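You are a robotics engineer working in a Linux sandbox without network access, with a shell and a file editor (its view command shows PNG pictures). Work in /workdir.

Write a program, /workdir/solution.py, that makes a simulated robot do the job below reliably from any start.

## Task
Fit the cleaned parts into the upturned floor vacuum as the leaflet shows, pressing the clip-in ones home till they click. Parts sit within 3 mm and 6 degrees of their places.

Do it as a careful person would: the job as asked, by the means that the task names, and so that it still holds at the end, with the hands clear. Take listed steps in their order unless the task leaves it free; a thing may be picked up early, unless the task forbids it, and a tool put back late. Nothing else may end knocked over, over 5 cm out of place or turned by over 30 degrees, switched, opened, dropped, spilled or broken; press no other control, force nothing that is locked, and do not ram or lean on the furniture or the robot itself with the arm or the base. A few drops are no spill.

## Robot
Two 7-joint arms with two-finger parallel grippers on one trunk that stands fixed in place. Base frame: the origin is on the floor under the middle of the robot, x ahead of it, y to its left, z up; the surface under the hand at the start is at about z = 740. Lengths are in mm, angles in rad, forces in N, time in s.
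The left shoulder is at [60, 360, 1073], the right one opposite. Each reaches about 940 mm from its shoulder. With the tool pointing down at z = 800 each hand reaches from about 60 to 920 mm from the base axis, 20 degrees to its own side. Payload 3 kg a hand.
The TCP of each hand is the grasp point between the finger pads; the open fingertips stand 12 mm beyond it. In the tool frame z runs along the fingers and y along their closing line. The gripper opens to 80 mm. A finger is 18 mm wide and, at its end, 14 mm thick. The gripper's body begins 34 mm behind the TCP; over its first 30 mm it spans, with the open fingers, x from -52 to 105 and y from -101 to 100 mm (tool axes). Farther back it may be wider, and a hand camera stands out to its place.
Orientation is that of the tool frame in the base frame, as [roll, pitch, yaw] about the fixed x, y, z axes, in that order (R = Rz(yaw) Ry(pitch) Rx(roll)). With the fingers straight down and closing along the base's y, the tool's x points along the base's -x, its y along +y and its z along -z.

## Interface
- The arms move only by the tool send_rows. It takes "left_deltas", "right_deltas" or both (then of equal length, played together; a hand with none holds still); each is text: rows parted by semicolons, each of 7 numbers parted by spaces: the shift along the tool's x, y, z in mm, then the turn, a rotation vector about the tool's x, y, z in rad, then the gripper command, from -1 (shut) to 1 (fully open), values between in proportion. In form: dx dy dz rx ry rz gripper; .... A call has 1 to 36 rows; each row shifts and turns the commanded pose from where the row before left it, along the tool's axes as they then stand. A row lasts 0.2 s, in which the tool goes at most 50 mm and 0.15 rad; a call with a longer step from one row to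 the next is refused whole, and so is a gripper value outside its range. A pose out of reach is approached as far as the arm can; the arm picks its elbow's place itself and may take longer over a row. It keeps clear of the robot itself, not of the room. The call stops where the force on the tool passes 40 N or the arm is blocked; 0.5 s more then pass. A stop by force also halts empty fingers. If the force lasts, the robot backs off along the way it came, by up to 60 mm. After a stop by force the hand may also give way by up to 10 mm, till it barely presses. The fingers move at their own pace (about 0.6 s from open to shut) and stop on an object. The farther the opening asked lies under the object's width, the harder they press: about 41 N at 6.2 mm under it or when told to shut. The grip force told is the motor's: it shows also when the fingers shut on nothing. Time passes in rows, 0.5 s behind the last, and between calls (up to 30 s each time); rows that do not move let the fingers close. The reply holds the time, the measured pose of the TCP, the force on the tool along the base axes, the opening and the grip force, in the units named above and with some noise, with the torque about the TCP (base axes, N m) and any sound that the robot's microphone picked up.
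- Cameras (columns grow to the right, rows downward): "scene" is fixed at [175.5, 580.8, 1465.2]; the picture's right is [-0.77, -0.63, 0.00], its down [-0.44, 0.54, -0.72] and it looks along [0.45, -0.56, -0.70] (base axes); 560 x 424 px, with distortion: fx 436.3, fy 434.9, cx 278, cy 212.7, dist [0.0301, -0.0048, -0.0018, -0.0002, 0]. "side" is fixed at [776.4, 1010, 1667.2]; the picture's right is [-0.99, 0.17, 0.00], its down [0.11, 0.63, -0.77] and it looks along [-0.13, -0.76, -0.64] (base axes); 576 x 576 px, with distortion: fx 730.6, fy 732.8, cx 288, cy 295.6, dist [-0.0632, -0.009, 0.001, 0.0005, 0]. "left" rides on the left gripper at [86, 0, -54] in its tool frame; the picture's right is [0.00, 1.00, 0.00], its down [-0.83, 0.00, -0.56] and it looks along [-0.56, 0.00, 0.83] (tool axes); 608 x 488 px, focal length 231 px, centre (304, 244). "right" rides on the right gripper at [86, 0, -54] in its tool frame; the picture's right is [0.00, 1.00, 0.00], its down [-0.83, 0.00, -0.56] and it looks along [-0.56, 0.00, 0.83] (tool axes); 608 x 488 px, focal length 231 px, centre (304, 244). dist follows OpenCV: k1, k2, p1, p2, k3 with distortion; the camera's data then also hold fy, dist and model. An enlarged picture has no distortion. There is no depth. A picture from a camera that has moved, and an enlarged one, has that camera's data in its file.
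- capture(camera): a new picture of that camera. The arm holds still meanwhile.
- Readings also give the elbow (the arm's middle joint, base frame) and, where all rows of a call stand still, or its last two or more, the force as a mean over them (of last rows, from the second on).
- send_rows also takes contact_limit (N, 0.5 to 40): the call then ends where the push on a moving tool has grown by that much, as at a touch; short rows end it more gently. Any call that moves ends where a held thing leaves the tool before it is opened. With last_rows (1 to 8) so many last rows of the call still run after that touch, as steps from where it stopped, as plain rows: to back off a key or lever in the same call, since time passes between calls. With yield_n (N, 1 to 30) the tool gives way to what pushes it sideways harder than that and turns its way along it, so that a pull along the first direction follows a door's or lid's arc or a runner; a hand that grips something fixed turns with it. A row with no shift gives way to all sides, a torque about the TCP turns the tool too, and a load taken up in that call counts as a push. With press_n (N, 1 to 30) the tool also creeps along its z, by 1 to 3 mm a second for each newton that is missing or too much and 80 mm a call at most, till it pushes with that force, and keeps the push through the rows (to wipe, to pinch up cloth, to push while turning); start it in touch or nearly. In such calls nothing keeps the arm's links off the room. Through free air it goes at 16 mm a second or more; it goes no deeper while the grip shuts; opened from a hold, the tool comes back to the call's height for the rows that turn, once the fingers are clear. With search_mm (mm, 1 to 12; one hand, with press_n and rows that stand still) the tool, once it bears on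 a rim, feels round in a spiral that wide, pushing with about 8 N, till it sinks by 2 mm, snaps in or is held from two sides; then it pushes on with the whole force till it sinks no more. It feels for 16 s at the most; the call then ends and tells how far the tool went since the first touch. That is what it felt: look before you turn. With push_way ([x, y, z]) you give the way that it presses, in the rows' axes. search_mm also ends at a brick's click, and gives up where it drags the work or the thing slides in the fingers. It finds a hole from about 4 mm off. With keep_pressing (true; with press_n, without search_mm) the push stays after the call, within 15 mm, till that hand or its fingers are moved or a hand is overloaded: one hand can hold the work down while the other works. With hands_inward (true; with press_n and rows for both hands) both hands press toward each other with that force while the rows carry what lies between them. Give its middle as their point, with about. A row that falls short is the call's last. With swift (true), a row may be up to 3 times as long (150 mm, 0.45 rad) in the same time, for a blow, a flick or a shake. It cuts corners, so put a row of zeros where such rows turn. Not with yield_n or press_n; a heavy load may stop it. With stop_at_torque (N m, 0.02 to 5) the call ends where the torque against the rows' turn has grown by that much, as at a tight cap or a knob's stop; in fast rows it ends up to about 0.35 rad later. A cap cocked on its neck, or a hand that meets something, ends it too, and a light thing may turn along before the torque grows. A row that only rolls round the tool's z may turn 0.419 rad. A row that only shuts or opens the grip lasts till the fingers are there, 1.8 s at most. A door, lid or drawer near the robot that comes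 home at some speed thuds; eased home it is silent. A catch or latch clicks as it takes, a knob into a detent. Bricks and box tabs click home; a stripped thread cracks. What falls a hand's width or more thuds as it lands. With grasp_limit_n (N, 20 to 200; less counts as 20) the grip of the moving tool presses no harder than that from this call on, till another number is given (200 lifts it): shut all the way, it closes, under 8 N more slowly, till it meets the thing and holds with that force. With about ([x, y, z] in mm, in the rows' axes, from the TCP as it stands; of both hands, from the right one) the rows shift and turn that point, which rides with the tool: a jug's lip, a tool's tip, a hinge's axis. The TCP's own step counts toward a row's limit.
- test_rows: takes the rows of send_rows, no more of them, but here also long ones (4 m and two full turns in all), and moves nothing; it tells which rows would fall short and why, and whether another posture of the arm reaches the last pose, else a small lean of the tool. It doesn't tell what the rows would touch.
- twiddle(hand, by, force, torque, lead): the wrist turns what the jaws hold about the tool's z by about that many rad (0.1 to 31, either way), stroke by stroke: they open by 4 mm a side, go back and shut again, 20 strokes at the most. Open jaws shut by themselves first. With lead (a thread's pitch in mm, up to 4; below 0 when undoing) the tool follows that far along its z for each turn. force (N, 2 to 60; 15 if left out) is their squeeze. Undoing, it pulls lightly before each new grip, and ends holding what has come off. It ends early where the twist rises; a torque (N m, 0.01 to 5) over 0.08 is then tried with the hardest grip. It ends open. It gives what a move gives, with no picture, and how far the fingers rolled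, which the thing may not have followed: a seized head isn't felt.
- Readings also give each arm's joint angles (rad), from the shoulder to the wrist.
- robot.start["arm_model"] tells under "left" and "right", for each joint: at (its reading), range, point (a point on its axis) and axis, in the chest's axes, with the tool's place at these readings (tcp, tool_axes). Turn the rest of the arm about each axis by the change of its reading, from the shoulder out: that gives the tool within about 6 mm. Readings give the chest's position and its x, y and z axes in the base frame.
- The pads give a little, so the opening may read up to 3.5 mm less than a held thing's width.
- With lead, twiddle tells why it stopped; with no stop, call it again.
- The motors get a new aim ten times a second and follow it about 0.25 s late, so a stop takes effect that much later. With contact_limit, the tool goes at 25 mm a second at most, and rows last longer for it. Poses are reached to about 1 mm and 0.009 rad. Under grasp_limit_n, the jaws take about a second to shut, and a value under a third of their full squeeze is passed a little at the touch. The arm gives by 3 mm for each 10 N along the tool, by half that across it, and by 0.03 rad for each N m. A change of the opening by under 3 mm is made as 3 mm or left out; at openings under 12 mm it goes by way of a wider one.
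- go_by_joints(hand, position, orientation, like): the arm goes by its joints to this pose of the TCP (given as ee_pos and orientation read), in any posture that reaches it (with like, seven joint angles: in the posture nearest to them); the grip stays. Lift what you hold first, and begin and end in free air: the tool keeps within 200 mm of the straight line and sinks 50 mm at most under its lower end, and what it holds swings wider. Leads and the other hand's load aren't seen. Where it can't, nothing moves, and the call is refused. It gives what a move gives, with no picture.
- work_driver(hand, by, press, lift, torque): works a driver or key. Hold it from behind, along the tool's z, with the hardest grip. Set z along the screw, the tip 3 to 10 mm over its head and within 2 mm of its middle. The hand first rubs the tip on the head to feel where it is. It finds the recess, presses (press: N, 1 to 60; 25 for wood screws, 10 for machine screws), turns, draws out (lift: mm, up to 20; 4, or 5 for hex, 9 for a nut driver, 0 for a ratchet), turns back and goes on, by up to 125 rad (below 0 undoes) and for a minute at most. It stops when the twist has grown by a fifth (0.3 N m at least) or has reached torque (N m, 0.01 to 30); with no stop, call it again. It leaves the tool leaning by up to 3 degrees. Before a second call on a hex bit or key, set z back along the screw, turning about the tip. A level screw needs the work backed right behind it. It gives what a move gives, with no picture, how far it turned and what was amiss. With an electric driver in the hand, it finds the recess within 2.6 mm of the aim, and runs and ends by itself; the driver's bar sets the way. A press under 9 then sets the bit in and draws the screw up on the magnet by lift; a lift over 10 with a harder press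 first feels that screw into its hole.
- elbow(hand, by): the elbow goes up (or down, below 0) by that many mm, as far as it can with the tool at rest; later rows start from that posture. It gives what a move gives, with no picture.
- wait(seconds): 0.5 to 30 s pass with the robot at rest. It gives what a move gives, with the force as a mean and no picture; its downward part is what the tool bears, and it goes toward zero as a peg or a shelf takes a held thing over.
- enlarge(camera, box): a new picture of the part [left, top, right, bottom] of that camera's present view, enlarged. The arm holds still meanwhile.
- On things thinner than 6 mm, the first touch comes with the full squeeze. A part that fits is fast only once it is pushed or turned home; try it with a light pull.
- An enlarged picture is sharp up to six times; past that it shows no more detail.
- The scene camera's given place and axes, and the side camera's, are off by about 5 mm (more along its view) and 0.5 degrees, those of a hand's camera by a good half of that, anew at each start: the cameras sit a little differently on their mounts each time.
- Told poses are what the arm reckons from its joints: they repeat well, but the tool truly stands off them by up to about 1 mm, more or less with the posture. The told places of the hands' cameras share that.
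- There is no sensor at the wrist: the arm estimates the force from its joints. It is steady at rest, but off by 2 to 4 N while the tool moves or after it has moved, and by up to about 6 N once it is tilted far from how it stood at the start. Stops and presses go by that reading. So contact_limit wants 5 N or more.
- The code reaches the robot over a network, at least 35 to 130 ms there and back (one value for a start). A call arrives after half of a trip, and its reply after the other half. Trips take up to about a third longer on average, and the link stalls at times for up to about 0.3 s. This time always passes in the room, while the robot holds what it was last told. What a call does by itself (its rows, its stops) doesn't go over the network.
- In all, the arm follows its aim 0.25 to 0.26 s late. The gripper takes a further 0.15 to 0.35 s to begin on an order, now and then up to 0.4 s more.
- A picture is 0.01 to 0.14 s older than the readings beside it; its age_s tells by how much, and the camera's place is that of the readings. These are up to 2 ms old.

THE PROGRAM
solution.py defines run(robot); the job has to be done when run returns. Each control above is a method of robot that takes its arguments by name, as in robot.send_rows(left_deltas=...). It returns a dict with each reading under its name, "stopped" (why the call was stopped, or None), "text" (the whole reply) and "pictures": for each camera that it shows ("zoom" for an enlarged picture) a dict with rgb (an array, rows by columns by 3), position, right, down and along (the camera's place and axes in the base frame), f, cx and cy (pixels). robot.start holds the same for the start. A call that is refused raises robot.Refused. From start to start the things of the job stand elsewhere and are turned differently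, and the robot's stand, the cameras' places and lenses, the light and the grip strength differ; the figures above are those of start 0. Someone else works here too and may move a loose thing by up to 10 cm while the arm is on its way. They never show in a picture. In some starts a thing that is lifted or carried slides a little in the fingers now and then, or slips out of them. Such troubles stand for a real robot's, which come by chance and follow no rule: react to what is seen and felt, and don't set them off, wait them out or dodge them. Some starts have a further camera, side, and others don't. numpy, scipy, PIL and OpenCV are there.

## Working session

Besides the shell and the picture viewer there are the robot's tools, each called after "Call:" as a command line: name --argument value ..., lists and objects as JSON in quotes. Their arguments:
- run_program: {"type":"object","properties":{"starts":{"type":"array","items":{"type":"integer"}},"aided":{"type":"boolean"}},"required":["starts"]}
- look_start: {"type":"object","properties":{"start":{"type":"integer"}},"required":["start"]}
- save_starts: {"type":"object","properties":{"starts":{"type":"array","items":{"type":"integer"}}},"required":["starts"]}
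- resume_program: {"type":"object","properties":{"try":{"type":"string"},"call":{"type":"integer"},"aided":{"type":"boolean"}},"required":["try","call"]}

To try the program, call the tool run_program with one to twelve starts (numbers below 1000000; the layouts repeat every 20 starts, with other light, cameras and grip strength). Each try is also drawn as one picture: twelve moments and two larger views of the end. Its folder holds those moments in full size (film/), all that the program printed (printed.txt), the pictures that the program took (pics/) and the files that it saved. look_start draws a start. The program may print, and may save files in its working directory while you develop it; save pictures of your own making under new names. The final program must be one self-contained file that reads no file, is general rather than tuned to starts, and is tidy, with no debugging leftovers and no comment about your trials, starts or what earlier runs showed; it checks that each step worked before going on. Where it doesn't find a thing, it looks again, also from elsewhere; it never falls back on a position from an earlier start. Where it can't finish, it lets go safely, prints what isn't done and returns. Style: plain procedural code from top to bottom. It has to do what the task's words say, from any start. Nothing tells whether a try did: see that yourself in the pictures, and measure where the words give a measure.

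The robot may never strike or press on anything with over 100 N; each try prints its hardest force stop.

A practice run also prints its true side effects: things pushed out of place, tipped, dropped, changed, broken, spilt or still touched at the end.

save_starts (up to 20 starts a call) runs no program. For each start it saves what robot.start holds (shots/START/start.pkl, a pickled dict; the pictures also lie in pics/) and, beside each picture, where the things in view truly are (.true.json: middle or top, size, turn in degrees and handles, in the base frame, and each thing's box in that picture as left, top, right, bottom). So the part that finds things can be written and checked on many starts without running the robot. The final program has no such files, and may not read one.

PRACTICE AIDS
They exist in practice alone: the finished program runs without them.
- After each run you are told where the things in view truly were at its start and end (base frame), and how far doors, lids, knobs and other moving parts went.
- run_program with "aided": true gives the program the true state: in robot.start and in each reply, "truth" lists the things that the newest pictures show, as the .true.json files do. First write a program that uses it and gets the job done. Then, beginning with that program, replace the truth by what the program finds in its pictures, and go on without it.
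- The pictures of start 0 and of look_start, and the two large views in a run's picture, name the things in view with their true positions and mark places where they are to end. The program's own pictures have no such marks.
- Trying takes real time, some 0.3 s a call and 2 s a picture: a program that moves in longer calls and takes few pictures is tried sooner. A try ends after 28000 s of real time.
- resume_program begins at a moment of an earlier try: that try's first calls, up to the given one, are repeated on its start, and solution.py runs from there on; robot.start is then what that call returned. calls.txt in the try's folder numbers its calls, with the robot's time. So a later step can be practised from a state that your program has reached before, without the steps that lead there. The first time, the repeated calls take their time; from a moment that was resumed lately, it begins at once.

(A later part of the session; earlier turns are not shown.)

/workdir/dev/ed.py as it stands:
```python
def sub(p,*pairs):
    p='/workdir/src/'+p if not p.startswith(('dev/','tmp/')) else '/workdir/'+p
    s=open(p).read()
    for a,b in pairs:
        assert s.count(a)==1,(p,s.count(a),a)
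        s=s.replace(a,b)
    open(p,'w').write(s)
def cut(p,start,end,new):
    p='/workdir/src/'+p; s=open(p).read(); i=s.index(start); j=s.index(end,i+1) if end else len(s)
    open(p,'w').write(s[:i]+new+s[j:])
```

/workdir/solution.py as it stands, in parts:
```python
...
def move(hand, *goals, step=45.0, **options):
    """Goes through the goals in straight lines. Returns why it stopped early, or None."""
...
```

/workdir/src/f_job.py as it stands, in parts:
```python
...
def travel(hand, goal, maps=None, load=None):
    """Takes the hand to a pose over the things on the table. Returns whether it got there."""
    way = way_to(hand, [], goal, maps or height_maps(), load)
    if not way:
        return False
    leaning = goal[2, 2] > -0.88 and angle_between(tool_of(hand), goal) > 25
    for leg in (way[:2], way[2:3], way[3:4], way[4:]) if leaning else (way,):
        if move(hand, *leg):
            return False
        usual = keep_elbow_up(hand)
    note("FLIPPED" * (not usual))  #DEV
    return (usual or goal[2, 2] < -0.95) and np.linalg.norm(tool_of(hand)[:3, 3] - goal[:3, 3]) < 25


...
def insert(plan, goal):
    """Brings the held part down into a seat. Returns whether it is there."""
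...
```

```bash
cd /workdir && cat src/e_plan.py
```

```text
# ---------------------------------------------------------------- room for the hand

def skin(x, y, z, step):
    """Points all over the faces of the box with the given ranges."""
    axes = [np.linspace(low, high, int((high - low) / step) + 2) for low, high in (x, y, z)]
    points = np.stack(np.meshgrid(*axes), axis=-1).reshape(-1, 3)
    return points[np.any((points == points.min(axis=0)) | (points == points.max(axis=0)), axis=1)]


FINGER = np.vstack([skin((-9, 9), (0, 14), (-8, 12), 4), skin((-10, 10), (0, 21), (-20, -8), 5),
                    skin((-12, 12), (0, 28), (-34, -20), 5)])
HAND_BODY = np.vstack([skin((-21, 21), (-104, 104), (-112, -34), 11), skin((-52, -28), (-16, 16), (-86, -48), 11),
                       skin((-44, 44), (-98, 44), (-160, -112), 14), skin((28, 73), (-8, 8), (-104, -74), 12),
                       apply(shift(91, 0, -70) @ turn("y", -34), skin((-14, 14), (-13, 13), (-13, 13), 9))])
ARM_LINK = lathe((1, -65), (33, -56), (56, -33), (65, 0), sides=16)


def chassis_pieces():
    posts = [block(x, -78, 8, 8, 0, 8) for x in (-82, 82)]
    return [apply(S["chassis"], piece) for piece in [lathe((CHASSIS_RADIUS, -DECK_HEIGHT), (CHASSIS_RADIUS, 0))] + posts]


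def pose_of(thing):
    return S["chassis"] @ thing["seat"] if "seat" in thing else thing["pose"]


def others(*left_out):
    return [piece for thing in S["things"] if not any(thing is other for other in left_out)
            for piece in pieces_at(thing["kind"], pose_of(thing))]


def known_heights(*left_out):
    """The height of the chassis, with its pockets, and of the parts."""
    deck, things = np.full((2, *MAP_CELLS), S["table"], np.float32)
    pockets = [block(x, y, length - 2, width - 2, floor, floor) for x, y, length, width, _, floor in POCKETS]
    pockets = [apply(S["chassis"], piece) for piece in pockets + [block(0, 8, 148, 3, -14, -14)]]
    for image, pieces in ((deck, chassis_pieces() + pockets), (things, sorted(others(*left_out), key=lambda p: p[:, 2].max()))):
        for piece in pieces:
            fill(image, cells_of(piece)[:, ::-1], float(piece[:, 2].max()))
    return np.maximum(deck, things)


def height_maps(*left_out):
    """The height of all that stands on the table, widened a little for the fingers and more for the rest."""
    heights = np.maximum(known_heights(*left_out), S["table"] + S["clutter"])
    maps = {name: cv2.dilate(heights, disc(radius)) for name, radius in (("fingers", 2), ("body", 6), ("ease", 16))}
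    return dict(maps, travel=np.maximum(maps["body"], S["table"] + 72))


def headroom(heights, points):
    cells = np.clip(np.round(cells_of(points)).astype(int), 0, np.array(MAP_CELLS) - 1)
    return float(np.min(points[:, 2] - heights[cells[:, 0], cells[:, 1]]))


def finger_points(pose, opening):
    one = FINGER + [0, opening / 2, 0]
    return apply(pose, np.vstack([one, one * [1, -1, 1]]))


def body_points(pose, joints):
    return np.vstack([apply(pose, HAND_BODY)] + [ARM_LINK + joint for joint in joints])


def lifted_clear(hand, pose, maps, load=None):
    """The pose, raised till the arm and its load pass over all that is under them."""
    points = [body_points(pose, posture(hand, pose)[0]), finger_points(pose, S["opening"][hand])]
    points += [] if load is None else [apply(pose, load)]
    return raised(pose, max(0, 14 - headroom(maps["travel"], np.vstack(points))))


def near_edge(x):
    """By how much a place is too near the table's front or back edge for a part that slips there to stay on the table."""
    return np.clip(170 - np.minimum(x - S["front"], S["back"] + 60 - x), 0, None)


def routes(hand, start, goal, maps, load=None):
    """Ways to the goal, the best first: up just as far as things demand, across, and down."""
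    middle = (start[:3, 3] + goal[:3, 3]) / 2
    inward = unit((S["shoulder"][hand] - middle) * [1, 1, 0])
    found = []
    for detour in (0, 70, 150, -100):
        level = [raised(pose, -pose[2, 3]) for pose in (start, goal)]
        poses = [level[0]] + between(hand, *level, 20, 8)
        bulge = np.minimum(1, 3 * np.minimum(np.linspace(0, 1, len(poses)), np.linspace(1, 0, len(poses))))
        poses = [shift(*(detour * share * inward)) @ pose for pose, share in zip(poses, bulge)]
        height = min(start[2, 3], goal[2, 3])
        for pose in poses:
            height = lifted_clear(hand, raised(pose, height), maps, load)[2, 3]
        third = len(poses) // 3
        corners = [raised(pose, height) for pose in (poses[0], poses[third], poses[-1 - third], poses[-1])]
        strain = max(min(posture(hand, raised(pose, height))[2], 100) for pose in poses)
        risk = 0 if load is None else np.mean([near_edge(pose[0, 3]) for pose in poses])
        found.append((height + abs(detour) / 4 + 3 * strain + 4 * risk, corners + [goal]))
    return [way for _, way in sorted(found, key=lambda entry: entry[0])]


# ---------------------------------------------------------------- choosing grasps

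def resting_poses(kind):
    """How a part can rest on the table, with its middle over the origin."""
    poses = []
    for lean in [np.eye(4)] * (kind != "caster") + [turn("y", 90)] * (kind in ("wheel", "caster")):
        corners = np.vstack(pieces_at(kind, lean))
        middle = (corners.min(axis=0) + corners.max(axis=0)) / 2 if lean[2, 2] < 0.5 else np.zeros(3)
        poses.append(shift(-middle[0], -middle[1], -corners[:, 2].min()) @ lean)
    return poses


def from_above(x, y, tips, closing, width, cost=0.0, pitches=(0, -15, 15, 30, -30, 45)):
    """Grasps of a standing part, with the fingertips reaching down to the height `tips`."""
    grasps = []
    for flip in (0, 180):
        for pitch in pitches:
            sine, cosine = np.sin(np.radians(pitch)), np.cos(np.radians(pitch))
            pose = (shift(x, y, tips) @ turn("z", closing + flip) @ shift(7 * sine, 0, 12 * cosine + 9 * abs(sine))
                    @ turn("y", pitch) @ DOWN)
            grasps.append({"pose": pose, "width": width, "cost": cost + (pitch / 15) ** 2})
    return grasps


def from_the_side(x, z, width):
    """Grasps that close along a part's y and lean between its top and the side that is up while it lies."""
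    return [{"pose": shift(-x, 0, z) @ turn("y", -lean) @ turn("z", flip) @ DOWN, "width": width, "cost": 0.0}
            for lean in (33, 37, 45, 53, 57) for flip in (0, 180)]


def while_lying(kind, grasps):
    return [dict(grasp, pose=inverse(resting_poses(kind)[-1]) @ grasp["pose"]) for grasp in grasps]


def along_length(tips, width, offsets, y=0.0):
    return [grasp for x in offsets for grasp in from_above(x, y, tips, 0, width, abs(x) / 8)]


def roller_grasps():
    """By the body, best near an end; by an end plate; and by a plate that has come to lie askew in its slot."""
    grasps = [grasp for x, cost in ((-45, 0), (45, 0), (-22, 8), (22, 8), (0, 10)) for grasp in from_above(x, 0, 9.5, 0, 26, cost)]
    for x in (-69.5, 69.5):
        grasps += [grasp for tips in (16, 20) for grasp in from_above(x, 0, tips, 0, 28, tips / 2 - 2, (0,))]
        grasps += [dict(grasp, pose=shift(z=14) @ turn("x", roll) @ grasp["pose"])
                   for roll in (-22, 22) for grasp in from_above(x, 0, 2, 0, 31, 20, (0,))]
    return grasps


def clear_of_part(kind, grasp):
    """Whether the gripper's body and camera stay off the part that it holds."""
    points = apply(grasp["pose"], HAND_BODY)
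    return all(np.max(points @ faces[:, :3].T + faces[:, 3], axis=1).min() > 2
               for faces in (ConvexHull(corners).equations for _, corners in SHAPES[kind]))


GRASPS = {
    "battery": along_length(11, 30, (0, -14, 14)) + from_above(0, 0, 11, 90, 72, 3) + from_above(0, 0, 15.2, 0, 30, 8, (0,)),
    "cover": from_above(0, 0, 5.8, 0, 12) + from_above(0, 0, 5.8, 90, 36, 1),
    "rubber roller": roller_grasps(),
    "bristle roller": roller_grasps(),
    "guard": along_length(4, 10, (0, -10, 10), -36) + along_length(4, 10, (0, -10, 10), 36),
    "cup": along_length(32, 50, (0, -18, 18)) + from_above(13.6, 0, 30, 90, 2.6, 4),
    "filter": from_above(0, 0, 25, 0, 42) + from_above(0, 0, 25, 90, 39),
    "lid": along_length(5.8, 50, (0, -16, 16)),
    "wheel": from_above(0, 0, 38, 90, 17) + from_the_side(8, 24, 76)
    + while_lying("wheel", from_above(-10, 0, 12, 0, 76) + from_above(-10, 0, 21, 0, 76, 6) + from_above(0, 0, 12, 90, 60.6, 2)),
    "brush": [dict(grasp, pose=turn("z", arm) @ grasp["pose"]) for arm in (0, 120, 240)
              for grasp in from_above(6.5, 0, 3.5, 0, 24)],
    "caster": from_the_side(5.5, 26, 24) + while_lying("caster", from_above(4, 0, 5, 0, 24) + [
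        grasp for x, closing, width in ((2, 28, 27), (2, -28, 27), (0, 60, 33), (0, -60, 33), (0, 90, 35))
        for grasp in from_above(x, 0, 4, closing, width, 12, (0, -15, 15))]),
}
GRASPS = {kind: [grasp for grasp in grasps if clear_of_part(kind, grasp)] for kind, grasps in GRASPS.items()}
# Where the fingertips press on a part: the spots along it, the height of its top, the hand's turns and its opening.
PRESSES = {kind: [[press for closing in closings for press in from_above(x, 0, top, closing, width, 0, (0,))] for x in spots]
           for kind, spots, top, closings, width in (
               ("battery", [0], 21, (0, 90), 0), ("cover", [0], 14, (0, 90), 0),
               ("rubber roller", [-69.5, 69.5], 28, (0, 90), 0), ("bristle roller", [-69.5, 69.5], 28, (0, 90), 0),
               ("guard", [0], 12, (0,), 58), ("cup", [0], 43.3, (0,), 36), ("filter", [0], 35.5, (0, 90), 0),
               ("lid", [0], 12.8, (0, 90), 0), ("wheel", [0], 59.7, (0, 90), 0), ("brush", [0], 16, (0, 60, 120), 0),
               ("caster", [0], 34.5, (0, 60, 120), 0))}
# How far above its seat a part begins to enter it, and how far it may slide down once it is let go.
ENTRY = {"battery": 21.5, "cover": 3, "rubber roller": 24, "bristle roller": 24, "guard": 3, "cup": 35.5, "filter": 41.6,
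         "lid": 5, "wheel": 34, "brush": 8, "caster": 13}
MOST_FALL = {"battery": 17, "cover": 2, "rubber roller": 20, "bristle roller": 20, "guard": 1.5, "cup": 8, "filter": 20,
             "lid": 2, "wheel": 9, "brush": 2, "caster": 5}
# The way along the chassis' y from the divider between the rollers to each roller's outer wall.
OUTWARD = {"rubber roller": 1, "bristle roller": -1}
CLIP_IN = ("cover", "guard", "lid", "wheel", "brush", "caster")


def opening_for(grasp, spare):
    return min(grasp["width"] + 2 * spare, 80)


def shortfall(tool, grasp, maps, spare=3):
    """How far above a pose the hand has to stay so that its open fingers touch nothing."""
    return max(0.0, 1 - headroom(maps["fingers"], finger_points(tool, opening_for(grasp, spare))))


def grasp_cost(hand, grasp, pose, maps, allowance):
    """How awkward it is to hold a part so at this pose; on the chassis the hand may stop short of it."""
    tool = pose @ grasp["pose"]
    if tool[2, 2] > -0.5 or abs(tool[2, 1]) > 0.65:
        return np.inf
    short = shortfall(tool, grasp, maps, 3 if allowance else 5)
    if short > allowance:
        return np.inf
    tool = raised(tool, short)
    joints, _, strain = posture(hand, tool)
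    body = body_points(tool, joints)
    if strain == np.inf or headroom(maps["body"], body) < 4:
        return np.inf
    crowding = np.clip(12 - headroom(maps["ease"], body), 0, 12) / 4
    crowding += 0 if allowance else 2 * (headroom(maps["body"], finger_points(tool, opening_for(grasp, 5))) < 1)
    return strain + crowding + grasp["cost"] / 2 + short / 5 + 15 * abs(tool[2, 1])


def most_short(thing):
    return min(MOST_FALL[thing["kind"]], 6) * ("astray" in thing)


def ease_of_taking(thing, maps):
    return min(grasp_cost(hand, grasp, thing["pose"], maps, most_short(thing)) for hand in HANDS for grasp in GRASPS[thing["kind"]])


def room_below(maps, height):
    """For each cell of the plan, the distance to the nearest thing that stands higher than this over the table."""
    return cv2.distanceTransform((maps["fingers"] < S["table"] + height).astype(np.uint8), cv2.DIST_L2, 5) * CELL


def free_spots(maps, near, apart_by=0):
    """Roomy places on the mat, the handiest to a point first."""
    room = room_below(maps, 3)
    inland = cv2.distanceTransform(S["mat"], cv2.DIST_L2, 5) * CELL
    reach = np.min([abs(np.linalg.norm(PLAN - S["shoulder"][hand][:2], axis=2) - 520) for hand in HANDS], axis=0)
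    distance = np.linalg.norm(PLAN - near[:2], axis=2)
    score = np.minimum(room, 150) - np.clip(reach - 60, 0, None) / 2 - distance / 10 - near_edge(PLAN[..., 0]) / 3
    score[(inland < 65) | (room < 45) | (distance < apart_by)] = -np.inf
    spots = []
    while len(spots) < 5 and score.max() > -np.inf:
        spots.append(PLAN.reshape(-1, 2)[np.argmax(score)])
        score[np.linalg.norm(PLAN - spots[-1], axis=2) < 90] = -np.inf
    return spots


def transfers(thing, seats, spots=()):
    """The first moves of the ways that bring a part to a seat, by way of the spots if need be; with no seats, to a spot."""
    kind, maps = thing["kind"], height_maps(thing)
    holds = [(hand, grasp) for hand in HANDS for grasp in GRASPS[kind]]
    stops = []
    for spot in spots:
        for rest in resting_poses(kind):
            for yaw in range(0, 360, 30):
                stop = shift(*spot, S["table"]) @ turn("z", yaw) @ rest
                if headroom(maps["body"], apply(stop, outline_points(kind))) > -2:
                    stops.append(stop)
    poses = [thing["pose"]] + seats + stops
    shorts = [most_short(thing)] + [MOST_FALL[kind]] * len(seats) + [0] * len(stops)
    cost = np.array([[grasp_cost(hand, grasp, pose, maps, short) for hand, grasp in holds] for pose, short in zip(poses, shorts)])
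    cost[1 + len(seats):] += np.reshape([near_edge(stop[0, 3]) / 30 for stop in stops], (-1, 1))
    legs = np.min(cost[:, None] + cost[None], axis=2) + 10
    onward = np.array([np.inf] + [0.0] * len(seats) + [np.inf if seats else 0.0] * len(stops))
    for _ in range(3):
        onward[1:] = np.minimum(onward, np.min(legs + onward, axis=1))[1:]
    bias = [0.5 * (hand != S["active"]) + 4 * S["failed"].count((hand, id(grasp))) for hand, grasp in holds]
    total = cost[0] + cost + onward[:, None] + bias
    return [{"thing": thing, "hand": holds[hold][0], "grasp": holds[hold][1], "goal": poses[index],
             "seated": index <= len(seats), "cost": total[index, hold]}
            for index, hold in zip(*np.unravel_index(np.argsort(total, axis=None)[:300], total.shape))
            if total[index, hold] < np.inf]


def drags(thing):
    """Ways to draw a part that can't be taken where it lies to where it can, with the fingertips pressed on its top."""
    kind, pose, maps = thing["kind"], thing["pose"], height_maps(thing)
    tops = [np.r_[piece[:, :2].mean(axis=0), piece[:, 2].max()] for piece in pieces_at(kind, pose)]
    spot = max(tops, key=lambda top: top[2] - np.linalg.norm((top - middle_of(kind, pose))[:2]) / 8)
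    presses = [{"pose": inverse(pose) @ shift(*spot) @ turn("z", yaw) @ turn("y", pitch) @ shift(8 * np.sign(pitch), 0, 12) @ DOWN,
                "width": 0, "cost": (pitch / 15) ** 2} for yaw in range(0, 360, 15) for pitch in (0, -15, 15, 30, -30, 45)]
    holds = sorted(((grasp_cost(hand, press, pose, maps, 0), hand, press) for hand in HANDS for press in presses),
                   key=lambda hold: hold[0])
    outline, plans = apply(pose, outline_points(kind)), []
    room = np.minimum(room_below(maps, 45), 130) * cv2.erode(cv2.dilate(S["mat"], np.ones((1, 61), np.uint8)), disc(30))
    for length in (30, 60, 100):
        for way in (apply(turn("z", yaw), [length, 0, 0]) for yaw in range(0, 360, 20)):
            path = [shift(*(way * share)) for share in np.linspace(0, 1, length // 10 + 1)]
            clear = [headroom(maps["fingers"], apply(step, outline)) > -3 for step in path]
            space = room[tuple(cells_of(spot + way).astype(int))]
            if not all(clear[1:]) or not space:
                continue
            ease = min(ease_of_taking(dict(thing, pose=path[-1] @ pose), maps), 60) + length / 20
            hold = next((hold for hold in holds[:40] if hold[0] < np.inf and all(
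                grasp_cost(hold[1], hold[2], step @ pose, maps, 0) < np.inf for step in path[::-2])), None)
            if hold:
                plans.append({"thing": thing, "hand": hold[1], "grasp": hold[2], "goal": path[-1] @ pose, "seated": False,
                              "drag": True, "cost": ease + hold[0] - space / 10})
    return plans


def outline_points(kind):
    """Points all over the boxes round a part's pieces."""
    return np.vstack([skin(*zip(corners.min(axis=0), corners.max(axis=0)), 8) for _, corners in SHAPES[kind]])
```

```bash
cd /workdir && cat src/c_find.py
```

```text
# ---------------------------------------------------------------- finding things in a plan of the table

CELL, MAP_CORNER, MAP_CELLS = 2.0, np.array([100.0, -760.0]), (530, 760)
PLAN = np.stack(np.indices(MAP_CELLS), axis=-1) * CELL + MAP_CORNER
LEAFLET_DEPTH, LEAFLET_HEIGHT = 193, 265


def cells_of(points):
    return (points[..., :2] - MAP_CORNER) / CELL


def disc(radius):
    return cv2.getStructuringElement(cv2.MORPH_ELLIPSE, (2 * int(round(radius / CELL)) + 1,) * 2)


def lay_flat(view, image, z):
    """An image of the view as it falls on the level z of the plan."""
    lens = np.array([[view["f"], 0, view["centre"][0]], [0, view["f"], view["centre"][1]], [0, 0, 1]])
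    level = np.array([[0, CELL, MAP_CORNER[0]], [CELL, 0, MAP_CORNER[1]], [0, 0, z], [0, 0, 1]])
    return cv2.warpPerspective(image, lens @ inverse(camera_of(view))[:3] @ level, MAP_CELLS[::-1],
                               flags=cv2.INTER_LINEAR | cv2.WARP_INVERSE_MAP)


def plan_of(views, images, z, hiding=()):
    """The mean of the views' images on the level z; steep views count most."""
    total, weights = np.zeros((2, *MAP_CELLS), np.float32)
    for view, image in zip(views, images):
        eye = camera_of(view)[:3, 3]
        slant = np.hypot(PLAN[:, :1, 0] - eye[0], PLAN[:1, :, 1] - eye[1]) / max(eye[2] - z, 1)
        weight = lay_flat(view, open_pixels(view, hiding).astype(np.float32), z) * ramp(slant, 1.6, 0.3).astype(np.float32) ** 2
        total += weight * lay_flat(view, image, z)
        weights += weight
    return total / (weights + 0.01)


def colour_plan(views, colour, z, hiding=()):
    return plan_of(views, (share_of(view, colour) for view in views), z, hiding)


def largest_patch(mask):
    _, labels, stats, _ = cv2.connectedComponentsWithStats(mask.astype(np.uint8))
    return labels == 1 + np.argmax(stats[1:, cv2.CC_STAT_AREA]) if len(stats) > 1 else labels > 0


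def find_mat(views):
    seen = cv2.morphologyEx((colour_plan(views, "mat", S["table"]) > 0.5).astype(np.uint8), cv2.MORPH_OPEN, disc(8))
    seen = seen & largest_patch(cv2.dilate(seen, disc(50)))
    mat = np.zeros(MAP_CELLS, np.uint8)
    if seen.any():
        fill(mat, np.argwhere(seen)[:, ::-1], 1)
    return mat


def facing(views, point, count, hiding=()):
    """The views that show a point best."""
    rated = []
    for view in views:
        camera = camera_of(view)
        if sample(open_pixels(view, hiding), project(view, [[point]]))[0, 0]:
            rated.append((np.linalg.norm((point - camera[:3, 3]) * [2, 2, 1]), view))
    return [view for _, view in sorted(rated, key=lambda entry: entry[0])[:count]]


def find_chassis(views):
    """The chassis' pose from its round grey deck and the pattern of its pockets, or None."""
    z = S["table"] + DECK_HEIGHT
    radius = np.hypot(*(np.indices((161, 161)) - 80)) * CELL
    inside, outside = abs(radius - CHASSIS_RADIUS + 10) < 7, abs(radius - CHASSIS_RADIUS - 12) < 7
    score = cv2.filter2D(colour_plan(views, "white", z), -1, inside / inside.sum() - outside / outside.sum()) * S["mat"]
    centre = shift(*PLAN.reshape(-1, 2)[np.argmax(score)], z)
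    light = plan_of(views, [view["light"] for view in views], z)
    points, ways = chassis_edges()

    def contrast(pose):
        deck, off = (sample(light, cells_of(apply(pose, points + side * ways))[None, :, ::-1]) for side in (-3, 3))
        return -np.mean(np.clip(deck - off, -0.3, 0.3))

    views = facing(views, centre[:3, 3], 5)
    guesses = sorted((centre @ turn("z", yaw) for yaw in range(0, 360, 2)), key=contrast)
    other = next(pose for pose in guesses if angle_between(pose, guesses[0]) > 20)
    fits = [fit_pose(views, "chassis", pose, [6, 6, 6, .01, .01, 4], (7, 5, 3)) for pose in (guesses[0], other)]
    note("chassis found", score.max(), [(round(contrast(p), 3), round(s, 2)) for p, s, _ in fits])  #DEV
    pose, support, _ = max(fits, key=lambda fit: fit[1])
    return pose if score.max() > 0.4 and support > 0.35 else None


def top_view(kind, pose):
    """A part seen from above: for each of its colours a template of the cells in that colour, and its usual height."""
    colours = sorted({colour for colour, _ in SHAPES[kind]} - {"steel"})
    pieces = sorted(zip(pieces_at(kind, pose), SHAPES[kind]), key=lambda entry: entry[0][:, 2].max())
    half = int(max(np.linalg.norm(corners[:, :2], axis=1).max() for corners, _ in pieces) / CELL) + 8
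    labels, heights = np.zeros((2, 8 * half + 4, 8 * half + 4), np.float32)
    for corners, (colour, _) in pieces:
        pixels = corners[:, 1::-1] / CELL * 4 + 4 * half + 1.5
        fill(labels, pixels, colours.index(colour) + 1 if colour in colours else -1)
        fill(heights, pixels, float(corners[:, 2].max()))
    whole, *shares = (cv2.resize(mask.astype(np.float32), (2 * half + 1,) * 2, interpolation=cv2.INTER_AREA)
                      for mask in [labels != 0] + [labels == index + 1 for index in range(len(colours))])
    ring = cv2.dilate(whole, disc(12)) - cv2.dilate(whole, disc(2))
    weights = np.sqrt([share.sum() for share in shares])
    return ({colour: (share / share.sum() - ring / ring.sum()) * weight / weights.sum()
             for colour, share, weight in zip(colours, shares, weights) if weight > 1}, np.median(heights[labels != 0]))


def guesses_for(views, kind, rest, floor, region, hiding):
    """The poses in a region of the plan at which a part, resting so on the level `floor`, matches the colours best."""
    templates, height = top_view(kind, rest)
    rows, columns = (slice(max(cells.min() - 50, 0), cells.max() + 50) for cells in np.nonzero(region))
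    plans = {colour: colour_plan(views, colour, floor + height - 2, hiding)[rows, columns] for colour in templates}
    yaws = np.arange(0, 360, 10)
    scores = np.array([sum(cv2.filter2D(plans[colour], -1, template, borderType=cv2.BORDER_CONSTANT)
                           for colour, template in top_view(kind, turn("z", yaw) @ rest)[0].items() if colour in plans)
                       for yaw in yaws])
    best, places, poses = scores.max(axis=0) * region[rows, columns], PLAN[rows, columns], []
    while len(poses) < 6 and best.max() > 0.2:
        row, column = np.unravel_index(np.argmax(best), best.shape)
        poses.append(shift(*places[row, column], floor) @ turn("z", yaws[np.argmax(scores[:, row, column])]) @ rest)
        best[np.linalg.norm(places - places[row, column], axis=2) < 40] = 0
    return poses


def own_colours(view, kind):
    return np.max([share_of(view, colour) for colour, _ in SHAPES[kind] if colour != "steel"], axis=0)


def likeness(view, kind, pose, hiding=()):
    """How far a part's colours fill its silhouette and end there: up to 1, or None if it is out of sight."""
    mask, shown = silhouette(view, pieces_at(kind, pose)), open_pixels(view, hiding) > 0
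    if np.sum(shown & (mask > 0)) <= 0.3 * mask.sum() or mask.sum() < 30:
        return None
    distance = cv2.distanceTransform(1 - mask, cv2.DIST_L2, 3) / pixels_per_mm(view, pose[:3, 3])
    ring = shown & (distance > 2.5) & (distance < 9)
    rated = []
    for colour in {colour for colour, _ in SHAPES[kind]} - {"steel"}:
        area = shown & (silhouette(view, [apply(pose, corners) for name, corners in SHAPES[kind] if name == colour]) > 0)
        rated.append(share_of(view, colour)[area].mean() if area.any() else 1.0)
    own = own_colours(view, kind)
    telling = next((share_of(view, colour) for colour, _ in SHAPES[kind] if colour in HUES), own)
    return float((own[shown & (mask > 0)].mean() - telling[ring].sum() / max(ring.sum(), 1)) * ramp(min(rated), -0.1, 0.1))


def middle_of(kind, pose):
    return apply(pose, [0, 0, max(corners[:, 2].max() for _, corners in SHAPES[kind]) / 2])


def right_way_round(view, kind, pose):
    """Tells the cup's ends apart by its divider, and the filter's sides by its pleats."""
    def light(xs, ys, z):
        grid = np.dstack([*np.meshgrid(xs, ys), np.full((len(ys), len(xs)), z)])
        return sample(view["light"], project(view, apply(pose, grid)))

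    def ridge(x):
        profile = np.median(light(x + np.arange(-7, 7.1, 0.5), np.arange(-18, 19, 2), 44), axis=0)
        return np.max(profile[8:-8] - np.maximum(profile[:-16], profile[16:]))

    if kind == "cup" and ridge(-13.6) > ridge(13.6):
        return pose @ turn("z", 180)
    if kind == "filter":
        top = light(np.arange(-12, 12, 0.5), np.arange(-12, 12, 0.5), 35)
        if np.abs(np.diff(top.mean(axis=1))).mean() > np.abs(np.diff(top.mean(axis=0))).mean():
            return pose @ turn("z", 90)
    return pose


def refined(views, kind, pose, hiding=()):
    """A resting part's pose, made exact on the views, and how sure it is that the part is there."""
    poses = [pose]
    if kind in ("wheel", "caster") and abs(pose[2, 2]) < 0.5:
        middle = 32 if kind == "wheel" else 19.5
        poses.append(pose @ shift(z=middle) @ turn("x", 180) @ shift(z=-middle))
    poses = [fit_pose(views, kind, pose, [6, 6, .01, .01, .01, 8], (7, 5, 3), hiding)[0] for pose in poses]
    return max((judged(views, kind, right_way_round(views[0], kind, pose), [3, 3, .1, .01, .01, 3], hiding) for pose in poses),
               key=lambda fit: fit[1])


def judged(views, kind, pose, slack, hiding=()):
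    pose, support, weakest = fit_pose(views, kind, pose, slack, (3, 2, 1.2), hiding)
    rated = [value for value in (likeness(view, kind, pose, hiding) for view in views) if value is not None]
    return pose, np.mean(rated or [0]) * np.sqrt(support * weakest)


def sightings(views, kind, floor, region, hiding):
    """Poses at which the views may show a part of this kind."""
    found = []
    for rest in resting_poses(kind):
        for pose in guesses_for(views, kind, rest, floor, region, hiding):
            near = facing(views, middle_of(kind, pose), 4, hiding)
            if near:
                pose, sure = refined(near, kind, pose, hiding)
                found.append({"kind": kind, "pose": pose, "sure": sure})
    return found


VOXEL, VOXELS = 3.0, np.array([110, 110, 50])


def colour_solid(views, colour, corner, ground):
    """In a grid above the known things: how well all views agree on a colour there that no known thing explains."""
    grid = corner + VOXEL * np.stack(np.indices(VOXELS), axis=-1).reshape(-1, VOXELS[2], 3)
    known = [apply(pose_of(thing), corners) for thing in S["things"] for name, corners in SHAPES[thing["kind"]] if name == colour]
    logs = []
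    for view in views:
        shown = sample(np.where(open_pixels(view, known), share_of(view, colour), np.float32(0.35)), project(view, grid), 0.35)
        logs.append(np.log(0.05 + 0.95 * np.where(under_deck(view, grid), 0.7, shown)))
    solid = np.exp(np.mean(logs, axis=0)) * (grid[..., 2] > sample(ground, cells_of(grid)[..., ::-1]) - 3)
    return np.pad(solid.reshape(VOXELS)[1:-1, 1:-1, 1:-1], 1)


def same_way_up(kind, pose):
    """Of the poses that look alike, the one that the grasps are made for."""
    if kind in ("wheel", "caster"):
        return min((pose @ turn("z", yaw) for yaw in range(0, 360, 180 if kind == "wheel" else 3)), key=lambda pose: pose[2, 0])
    rolls = range(0, 360, 90) if "roller" in kind else [0]
    return max((pose @ shift(z=14) @ turn("x", roll) @ shift(z=-14) for roll in rolls), key=lambda pose: pose[2, 2])


def tumbled_guesses(views, kind, near, ground):
    """The poses near a point, turned any way, at which a part fills the solids of its colours and nothing more."""
    random, middle = np.random.default_rng(0), middle_of(kind, np.eye(4))
    corner = np.r_[near[:2] - VOXEL * VOXELS[:2] / 2, S["table"] - 6]
    corners = np.vstack(pieces_at(kind, np.eye(4)))
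    cloud = random.uniform(corners.min(axis=0) - 10, corners.max(axis=0) + 10, (20000, 3))
    depths = np.array([np.max(cloud @ faces[:, :3].T + faces[:, 3], axis=1)
                       for faces in (ConvexHull(piece).equations for _, piece in SHAPES[kind])])
    names, probes = np.array([colour for colour, _ in SHAPES[kind]]), []
    for colour in sorted(set(names) - {"steel"}):
        depth, solid = depths[names == colour].min(axis=0), colour_solid(views, colour, corner, ground)
        weight = 1.0 if colour in HUES else 0.2 if colour == "white" else 0.4
        probes += [(solid, cloud[depth < 0.5][:50] - middle, weight),
                   (solid, cloud[(depth < 10) & (depths.min(axis=0) > 4)][:60] - middle, -0.8 * weight)]

    def score(turns, places):
        total = 0.01 * turns[:, 2, 2]
        for solid, points, weight in probes:
            cells = np.round((points @ turns.transpose(0, 2, 1) + places[:, None] - corner) / VOXEL).astype(int)
            total = total + weight * solid[tuple(np.moveaxis(np.clip(cells, 0, VOXELS - 1), -1, 0))].mean(axis=1)
        return total

    odds = max(probes, key=lambda probe: probe[2])[0].ravel() ** 4 + 1e-12
    places = corner + VOXEL * np.c_[np.unravel_index(random.choice(len(odds), 20000, p=odds / odds.sum()), VOXELS)]
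    angles = random.uniform(-np.pi, np.pi, (20000, 3)) * np.where(random.random((20000, 1)) < 0.5, [0.1, 0.1, 1], 1)
    turns = Rotation.from_euler("xyz", angles).as_matrix()
    best = np.argsort(-score(turns, places))[:200]
    turns, places = turns[best], places[best]
    for spread in np.geomspace(7, 0.6, 40):
        steps = random.normal(size=(8, 200, 6)) * spread * (np.arange(8) > 0)[:, None, None]
        turns = Rotation.from_rotvec(steps[..., 3:].reshape(-1, 3) / 35).as_matrix().reshape(8, 200, 3, 3) @ turns
        places = places + steps[..., :3]
        best = score(turns.reshape(-1, 3, 3), places.reshape(-1, 3)).reshape(8, 200).argmax(axis=0), np.arange(200)
        turns, places = turns[best], places[best]
    poses = []
    for index in np.argsort(-score(turns, places)):
        pose = shift(*places[index])
        pose[:3, :3] = turns[index]
        pose = same_way_up(kind, pose @ shift(*-middle))
        if len(poses) < 8 and all(apart(kind, pose, other) > 10 for other in poses):
            poses.append(pose)
    return poses


def apart(kind, a, b):
    """The farthest that any corner of a part lies apart between two poses."""
    return np.linalg.norm(np.vstack(pieces_at(kind, a)) - np.vstack(pieces_at(kind, b)), axis=1).max()


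def tumbled_sightings(views, kind, guesses):
    """Poses at which the views may show a part that doesn't rest on the table in its usual way."""
    found = []
    for pose in guesses:
        pose, sure = judged(views, kind, fit_pose(views, kind, pose, [5, 5, 5, 8, 8, 8], (7, 5, 3))[0], [2, 2, 2, 3, 3, 3])
        upright = kind in ("wheel", "caster") or pose[2, 2] > 0
        found.append({"kind": kind, "pose": right_way_round(views[0], kind, same_way_up(kind, pose)),
                      "sure": sure * (0.85 if upright else 0.7), "astray": True})
    return found


def footprint(pieces, margin=0):
    mask = np.zeros(MAP_CELLS, np.uint8)
    for piece in pieces:
        fill(mask, cells_of(piece)[:, ::-1], 1)
    return cv2.dilate(mask, disc(margin))


def table_pixels(view, tops):
    """1 where the line of sight reaches the mat, a known thing, or a wide smooth stretch of a neighbouring table."""
    chroma = cv2.blur(view["chroma"], (3, 3))
    smooth = np.hypot(*np.gradient(cv2.GaussianBlur(view["light"], (0, 0), 0.6))) < 0.016
    free = cv2.morphologyEx((share_of(view, "mat") > 0.5).astype(np.uint8), cv2.MORPH_OPEN, np.ones((3, 3)))
    for colour, corners in tops:
        off = np.linalg.norm(chroma - colour, axis=2) / (0.05 + 0.25 * np.linalg.norm(colour))
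        top = (smooth | (np.linalg.norm(colour) > 0.2)) & (off < 1) & silhouette(view, [corners])
        _, labels, stats, _ = cv2.connectedComponentsWithStats(cv2.morphologyEx(top, cv2.MORPH_OPEN, disc(8)))
        free |= (labels > 0) & (stats[labels, cv2.CC_STAT_AREA] > 2500)
    for thing in S["things"]:
        shown = silhouette(view, pieces_at(thing["kind"], pose_of(thing)))
        free |= cv2.dilate(shown if "seat" in thing else shown & (own_colours(view, thing["kind"]) > 0.2), np.ones((5, 5)))
    return (free | silhouette(view, chassis_pieces())) & view["open"]


def add_leaflet(heights):
    """The widest hidden patch of the mat is the leaflet, which leans back from its foot."""
    patch = PLAN[largest_patch(cv2.morphologyEx((heights > 0) & cv2.erode(S["mat"], disc(12)), cv2.MORPH_OPEN, disc(24)))]
    if len(patch) < 2000:
        return
    edge = np.array([(patch[patch[:, 1] == y, 0].min(), y) for y in np.unique(patch[:, 1])])
    ways = [turn("z", yaw)[:2, :2] for yaw in np.arange(-30, 30.1, 0.5)]
    way = min(ways, key=lambda way: np.subtract(*np.percentile(edge @ way[:, 0], [55, 10])))
    depth, across = (edge @ way).T
    foot = np.percentile(depth, 25)
    low, high = np.percentile(across[depth < foot + 20], [0, 100])
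    depth, across = np.moveaxis(PLAN @ way, -1, 0)
    behind = (depth > foot - 10) & (across > low - 10) & (across < high + 10)
    heights[behind] = LEAFLET_HEIGHT * ramp(depth[behind], foot - 4, foot - 4 + LEAFLET_DEPTH)
    note("leaflet", foot, low, high, heading(way[:, 0]))  #DEV


def map_clutter(views):
    """The height of all else on the tables: each column of the plan is solid up to the first free line of sight."""
    (front, right), (back, left) = PLAN[S["mat"] > 0].min(axis=0), PLAN[S["mat"] > 0].max(axis=0)
    S["front"], S["back"] = front, back
    chroma = np.dstack([plan_of(views, [view["chroma"][..., k] for view in views], S["table"]) for k in (0, 1)])
    tops = []
    for edge, side in ((right, -1), (left, 1)):
        inward, beyond = PLAN[..., 0] - front, side * (PLAN[..., 1] - edge)
        border = (np.minimum(inward, beyond) > 8) & (np.minimum(inward, beyond) < 22) & (np.maximum(inward, beyond) < 300)
        corners = block((front + back) / 2, edge + side * 200, back - front, 410, S["table"], S["table"])
        tops += [(np.median(chroma[border], axis=0), corners)] if border.any() else []
    clear = [255 * table_pixels(view, tops) for view in views]
    S['clear'] = clear  #DEV
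    heights, solid = np.zeros(MAP_CELLS, np.float32), np.ones(MAP_CELLS, bool)
    for level in range(0, 280, 8):
        for view, free in zip(views, clear):
            solid &= lay_flat(view, free, S["table"] + level) < 200
        heights[solid] = level + 8
    heights = cv2.morphologyEx(heights, cv2.MORPH_OPEN, disc(6))
    heights[PLAN[..., 0] < front + 16] = 0
    add_leaflet(heights)
    heights[PLAN[..., 0] > back] = 700
    return heights
```

```bash
cd /workdir && python3 - <<'E'
import sys; sys.path.insert(0,'dev')
from ed import sub
sub('f_job.py',("        if move(hand, *leg):\n","        if move(hand, *leg, step=45 if load is None else 25):\n"))
E
python3 dev/build.py final && python3 -m pyflakes solution.py 2>&1 | head; awk 'length>140' solution.py | wc -l; awk 'length>130' solution.py | wc -l; grep -n "note(\|trace(\|record(" solution.py
```

```text
1715 lines
python3.13: No module named pyflakes
0
7
46:    return np.degrees(np.arccos(np.clip((np.trace(a[:3, :3].T @ b[:3, :3]) - 1) / 2, -1, 1)))
```

Call:
run_program --starts '[150,151,152,154,155,156]'

```text
start 150: the program ran to its end; ended at 1125 s after 744 calls; force stops 0; side effects: none; picture: runs/027_start150/film.png
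truly, at the start (base frame, mm): floor vacuum chassis middle [489.0, -10.0, 773.0], turned -90.0 degrees; bristle roller middle [337.0, 341.0, 754.0], turned -37.0 degrees; rubber roller middle [443.0, 238.0, 754.0], turned -94.0 degrees; battery pack middle [661.0, -89.0, 750.0], turned 84.0 degrees; dust cup middle [364.0, -235.0, 762.0], turned -71.0 degrees; pleated filter middle [307.0, -118.0, 757.0], turned 130.0 degrees; brush guard middle [538.0, 261.0, 746.0], turned -83.0 degrees; wheel unit middle [681.0, 357.0, 755.0], turned 110.0 degrees; wheel unit middle [648.0, 228.0, 755.0], turned -173.0 degrees; battery cover middle [567.0, -301.0, 747.0], turned -93.0 degrees; ball caster middle [342.0, -388.0, 752.0], turned 33.0 degrees; corner brush middle [571.0, -199.0, 748.0], turned 5.0 degrees; corner brush middle [659.0, -316.0, 748.0], turned -106.0 degrees; dust cup lid middle [455.0, -234.0, 746.0], turned -87.0 degrees; leaflet middle [793.0, -10.0, 873.0], turned -90.0 degrees; red label bottle middle [529.0, -500.0, 800.0], turned -90.0 degrees
truly, at the end (base frame, mm): floor vacuum chassis middle [489.0, -10.0, 773.0], turned -90.0 degrees; bristle roller middle [481.0, -9.0, 785.0], turned -90.0 degrees; rubber roller middle [513.0, -9.0, 785.0], turned -90.0 degrees; battery pack middle [424.0, -10.0, 784.0], turned 90.0 degrees; dust cup middle [574.0, -10.0, 784.0], turned -90.0 degrees; pleated filter middle [574.0, -46.0, 783.0], turned -91.0 degrees; brush guard middle [497.0, -10.0, 801.0], turned -90.0 degrees; wheel unit middle [497.0, -114.0, 794.0], turned -90.0 degrees; wheel unit middle [497.0, 94.0, 794.0], turned 90.0 degrees; battery cover middle [425.0, -10.0, 802.0], turned -90.0 degrees; ball caster middle [376.0, -10.0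, 803.0], turned -140.0 degrees; corner brush middle [418.0, -88.0, 806.0], turned 30.0 degrees; corner brush middle [411.0, 64.0, 806.0], turned -89.0 degrees; dust cup lid middle [574.0, -10.0, 809.0], turned -90.0 degrees; green label bottle middle [444.0, -580.0, 800.0], turned -90.0 degrees; trigger head middle [427.0, -495.0, 772.0], turned 0.0 degrees
All parts are fitted.

start 151: the program ran to its end; ended at 1198 s after 870 calls; force stops 0; side effects: none; picture: runs/027_start151/film.png
truly, at the start (base frame, mm): floor vacuum chassis middle [477.0, 59.0, 773.0], turned 89.0 degrees; bristle roller middle [313.0, 331.0, 754.0], turned 75.0 degrees; rubber roller middle [287.0, 107.0, 754.0], turned 88.0 degrees; battery pack middle [286.0, -178.0, 750.0], turned 60.0 degrees; dust cup middle [370.0, -203.0, 762.0], turned -93.0 degrees; pleated filter middle [346.0, -327.0, 757.0], turned -121.0 degrees; brush guard middle [520.0, 343.0, 746.0], turned -84.0 degrees; wheel unit middle [408.0, 374.0, 755.0], turned 23.0 degrees; wheel unit middle [661.0, 355.0, 755.0], turned -153.0 degrees; battery cover middle [549.0, -285.0, 747.0], turned -110.0 degrees; ball caster middle [681.0, -342.0, 752.0], turned 2.0 degrees; corner brush middle [609.0, -164.0, 748.0], turned -62.0 degrees; corner brush middle [687.0, -274.0, 748.0], turned -3.0 degrees; dust cup lid middle [499.0, -153.0, 746.0], turned -91.0 degrees; leaflet middle [788.0, 65.0, 873.0], turned -89.0 degrees; caster stand middle [449.0, -305.0, 749.0], turned -90.0 degrees
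truly, at the end (base frame, mm): floor vacuum chassis middle [478.0, 59.0, 773.0], turned 89.0 degrees; bristle roller middle [486.0, 58.0, 785.0], turned -91.0 degrees; rubber roller middle [454.0, 60.0, 785.0], turned 89.0 degrees; battery pack middle [542.0, 57.0, 784.0], turned 89.0 degrees; dust cup middle [393.0, 60.0, 784.0], turned 89.0 degrees; pleated filter middle [393.0, 95.0, 783.0], turned 89.0 degrees; brush guard middle [470.0, 59.0, 801.0], turned -91.0 degrees; wheel unit middle [471.0, 163.0, 794.0], turned -91.0 degrees; wheel unit middle [468.0, -45.0, 794.0], turned 89.0 degrees; battery cover middle [542.0, 58.0, 802.0], turned -91.0 degrees; ball caster middle [591.0, 57.0, 803.0], turned -59.0 degrees; corner brush middle [564.0, 136.0, 806.0], turned -31.0 degrees; corner brush middle [562.0, -28.0, 806.0], turned -30.0 degrees; dust cup lid middle [393.0, 60.0, 809.0], turned 89.0 degrees; green label bottle middle [444.0, -530.0, 800.0], turned -90.0 degrees
All parts are fitted.

start 152: the program ran to its end; ended at 998 s after 688 calls; force stops 0; side effects: none; picture: runs/027_start152/film.png
truly, at the start (base frame, mm): floor vacuum chassis middle [489.0, 40.0, 773.0], turned -90.0 degrees; bristle roller middle [309.0, 17.0, 754.0], turned -100.0 degrees; rubber roller middle [525.0, 275.0, 754.0], turned -33.0 degrees; battery pack middle [536.0, -152.0, 750.0], turned -94.0 degrees; dust cup middle [343.0, -187.0, 762.0], turned -126.0 degrees; pleated filter middle [460.0, -377.0, 757.0], turned 175.0 degrees; brush guard middle [494.0, 424.0, 746.0], turned -175.0 degrees; wheel unit middle [351.0, 293.0, 755.0], turned -37.0 degrees; wheel unit middle [669.0, 314.0, 755.0], turned 154.0 degrees; battery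 cover middle [531.0, -295.0, 747.0], turned -87.0 degrees; ball caster middle [359.0, -310.0, 752.0], turned 29.0 degrees; corner brush middle [618.0, -172.0, 748.0], turned -60.0 degrees; corner brush middle [657.0, -303.0, 748.0], turned -45.0 degrees; dust cup lid middle [451.0, -189.0, 746.0], turned -99.0 degrees; leaflet middle [783.0, 13.0, 873.0], turned -89.0 degrees; caster stand middle [449.0, -305.0, 749.0], turned -90.0 degrees
truly, at the end (base frame, mm): floor vacuum chassis middle [489.0, 40.0, 773.0], turned -90.0 degrees; bristle roller middle [481.0, 40.0, 785.0], turned 90.0 degrees; rubber roller middle [514.0, 40.0, 785.0], turned -90.0 degrees; battery pack middle [425.0, 39.0, 784.0], turned -90.0 degrees; dust cup middle [574.0, 39.0, 784.0], turned -90.0 degrees; pleated filter middle [574.0, 4.0, 783.0], turned 90.0 degrees; brush guard middle [497.0, 40.0, 801.0], turned 90.0 degrees; wheel unit middle [497.0, 144.0, 794.0], turned -90.0 degrees; wheel unit middle [497.0, -64.0, 794.0], turned -90.0 degrees; battery cover middle [425.0, 40.0, 802.0], turned -90.0 degrees; ball caster middle [376.0, 40.0, 803.0], turned -179.0 degrees; corner brush middle [419.0, -38.0, 806.0], turned 28.0 degrees; corner brush middle [419.0, 126.0, 806.0], turned 30.0 degrees; dust cup lid middle [574.0, 39.0, 809.0], turned -90.0 degrees; green label bottle middle [444.0, -530.0, 800.0], turned -90.0 degrees
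All parts are fitted.

start 154: the program ran to its end; ended at 1043 s after 674 calls; force stops 0; side effects: none; picture: runs/027_start154/film.png
truly, at the start (base frame, mm): floor vacuum chassis middle [511.0, 19.0, 773.0], turned -88.0 degrees; bristle roller middle [382.0, 268.0, 754.0], turned -125.0 degrees; rubber roller middle [676.0, 289.0, 754.0], turned 177.0 degrees; battery pack middle [342.0, -284.0, 750.0], turned -154.0 degrees; dust cup middle [308.0, -100.0, 762.0], turned -101.0 degrees; pleated filter middle [475.0, -429.0, 757.0], turned -57.0 degrees; brush guard middle [523.0, 270.0, 746.0], turned -98.0 degrees; wheel unit middle [730.0, 373.0, 755.0], turned 45.0 degrees; wheel unit middle [629.0, 220.0, 755.0], turned 88.0 degrees; battery cover middle [529.0, -335.0, 747.0], turned -90.0 degrees; ball caster middle [536.0, -407.0, 752.0], turned 107.0 degrees; corner brush middle [625.0, -210.0, 748.0], turned -140.0 degrees; corner brush middle [710.0, -336.0, 748.0], turned 94.0 degrees; dust cup lid middle [453.0, -201.0, 746.0], turned -104.0 degrees; caster stand middle [449.0, -355.0, 749.0], turned -90.0 degrees; red label bottle middle [529.0, -500.0, 800.0], turned -90.0 degrees
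truly, at the end (base frame, mm): floor vacuum chassis middle [511.0, 20.0, 773.0], turned -88.0 degrees; bristle roller middle [503.0, 19.0, 785.0], turned 92.0 degrees; rubber roller middle [536.0, 20.0, 785.0], turned -88.0 degrees; battery pack middle [447.0, 17.0, 784.0], turned -87.0 degrees; dust cup middle [596.0, 23.0, 784.0], turned -88.0 degrees; pleated filter middle [597.0, -12.0, 783.0], turned 93.0 degrees; brush guard middle [519.0, 20.0, 801.0], turned -88.0 degrees; wheel unit middle [515.0, 124.0, 794.0], turned -88.0 degrees; wheel unit middle [523.0, -84.0, 794.0], turned -88.0 degrees; battery cover middle [447.0, 17.0, 802.0], turned -88.0 degrees; ball caster middle [398.0, 15.0, 803.0], turned -94.0 degrees; corner brush middle [437.0, -74.0, 806.0], turned -88.0 degrees; corner brush middle [423.0, 102.0, 806.0], turned 152.0 degrees; dust cup lid middle [596.0, 23.0, 809.0], turned -88.0 degrees; green label bottle middle [444.0, -580.0, 800.0], turned -90.0 degrees; trigger head middle [427.0, -495.0, 772.0], turned 0.0 degrees
All parts are fitted.

start 155: the program ran to its end; ended at 1220 s after 830 calls; force stops 0; side effects: none; picture: runs/027_start155/film.png
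truly, at the start (base frame, mm): floor vacuum chassis middle [477.0, -51.0, 773.0], turned -91.0 degrees; bristle roller middle [294.0, 26.0, 754.0], turned -83.0 degrees; rubber roller middle [441.0, 244.0, 754.0], turned -95.0 degrees; battery pack middle [521.0, -282.0, 750.0], turned -86.0 degrees; dust cup middle [347.0, -434.0, 762.0], turned -105.0 degrees; pleated filter middle [344.0, -259.0, 757.0], turned -68.0 degrees; brush guard middle [550.0, 246.0, 746.0], turned -77.0 degrees; wheel unit middle [656.0, 125.0, 755.0], turned 0.0 degrees; wheel unit middle [348.0, 172.0, 755.0], turned 53.0 degrees; battery cover middle [517.0, -403.0, 747.0], turned -98.0 degrees; ball caster middle [299.0, -183.0, 752.0], turned 56.0 degrees; corner brush middle [620.0, -251.0, 748.0], turned -65.0 degrees; corner brush middle [766.0, -367.0, 748.0], turned -17.0 degrees; dust cup lid middle [428.0, -276.0, 746.0], turned -95.0 degrees; caster stand middle [449.0, -405.0, 749.0], turned -90.0 degrees; trigger head middle [427.0, -545.0, 772.0], turned 0.0 degrees
truly, at the end (base frame, mm): floor vacuum chassis middle [478.0, -51.0, 773.0], turned -90.0 degrees; bristle roller middle [470.0, -50.0, 785.0], turned -91.0 degrees; rubber roller middle [503.0, -51.0, 785.0], turned -91.0 degrees; battery pack middle [414.0, -50.0, 784.0], turned -91.0 degrees; dust cup middle [564.0, -51.0, 784.0], turned -90.0 degrees; pleated filter middle [563.0, -86.0, 783.0], turned 90.0 degrees; brush guard middle [486.0, -51.0, 801.0], turned -90.0 degrees; wheel unit middle [486.0, -155.0, 794.0], turned 90.0 degrees; wheel unit middle [487.0, 53.0, 794.0], turned -91.0 degrees; battery cover middle [414.0, -50.0, 802.0], turned -90.0 degrees; ball caster middle [365.0,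 -50.0, 803.0], turned 139.0 degrees; corner brush middle [407.0, -128.0, 806.0], turned 30.0 degrees; corner brush middle [408.0, 36.0, 806.0], turned 30.0 degrees; dust cup lid middle [564.0, -51.0, 809.0], turned -90.0 degrees; green label bottle middle [444.0, -630.0, 800.0], turned -90.0 degrees; trigger head middle [427.0, -545.0, 772.0], turned 0.0 degrees
All parts are fitted.

start 156: the program ran to its end; ended at 1147 s after 789 calls; force stops 1, the hardest at 40 N; side effects: none; picture: runs/027_start156/film.png
truly, at the start (base frame, mm): floor vacuum chassis middle [535.0, 63.0, 773.0], turned -8.0 degrees; bristle roller middle [442.0, 309.0, 754.0], turned 89.0 degrees; rubber roller middle [532.0, 314.0, 754.0], turned -77.0 degrees; battery pack middle [682.0, -168.0, 750.0], turned -158.0 degrees; dust cup middle [469.0, -176.0, 762.0], turned -90.0 degrees; pleated filter middle [400.0, -294.0, 757.0], turned 90.0 degrees; brush guard middle [632.0, 336.0, 746.0], turned -91.0 degrees; wheel unit middle [713.0, 321.0, 770.0], turned -8.0 degrees; wheel unit middle [878.0, 299.0, 755.0], turned -43.0 degrees; battery cover middle [611.0, -314.0, 747.0], turned 89.0 degrees; ball caster middle [718.0, -263.0, 752.0], turned -165.0 degrees; corner brush middle [379.0, -213.0, 748.0], turned 112.0 degrees; corner brush middle [794.0, -346.0, 748.0], turned -25.0 degrees; dust cup lid middle [594.0, -169.0, 746.0], turned -83.0 degrees; caster stand middle [549.0, -305.0, 749.0], turned -90.0 degrees; trigger head middle [527.0, -445.0, 772.0], turned 0.0 degrees
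truly, at the end (base frame, mm): floor vacuum chassis middle [536.0, 60.0, 773.0], turned -9.0 degrees; bristle roller middle [535.0, 52.0, 785.0], turned -8.0 degrees; rubber roller middle [540.0, 84.0, 785.0], turned -9.0 degrees; battery pack middle [527.0, -3.0, 784.0], turned -9.0 degrees; dust cup middle [548.0, 144.0, 784.0], turned -8.0 degrees; pleated filter middle [583.0, 139.0, 783.0], turned 172.0 degrees; brush guard middle [537.0, 68.0, 801.0], turned -8.0 degrees; wheel unit middle [640.0, 53.0, 794.0], turned -8.0 degrees; wheel unit middle [434.0, 84.0, 794.0], turned 171.0 degrees; battery cover middle [527.0, -3.0, 802.0], turned 171.0 degrees; ball caster middle [519.0, -51.0, 803.0], turned 48.0 degrees; corner brush middle [440.0, 3.0, 806.0], turned 112.0 degrees; corner brush middle [614.0, -30.0, 806.0], turned -8.0 degrees; dust cup lid middle [548.0, 144.0, 809.0], turned -8.0 degrees
All parts are fitted.
```

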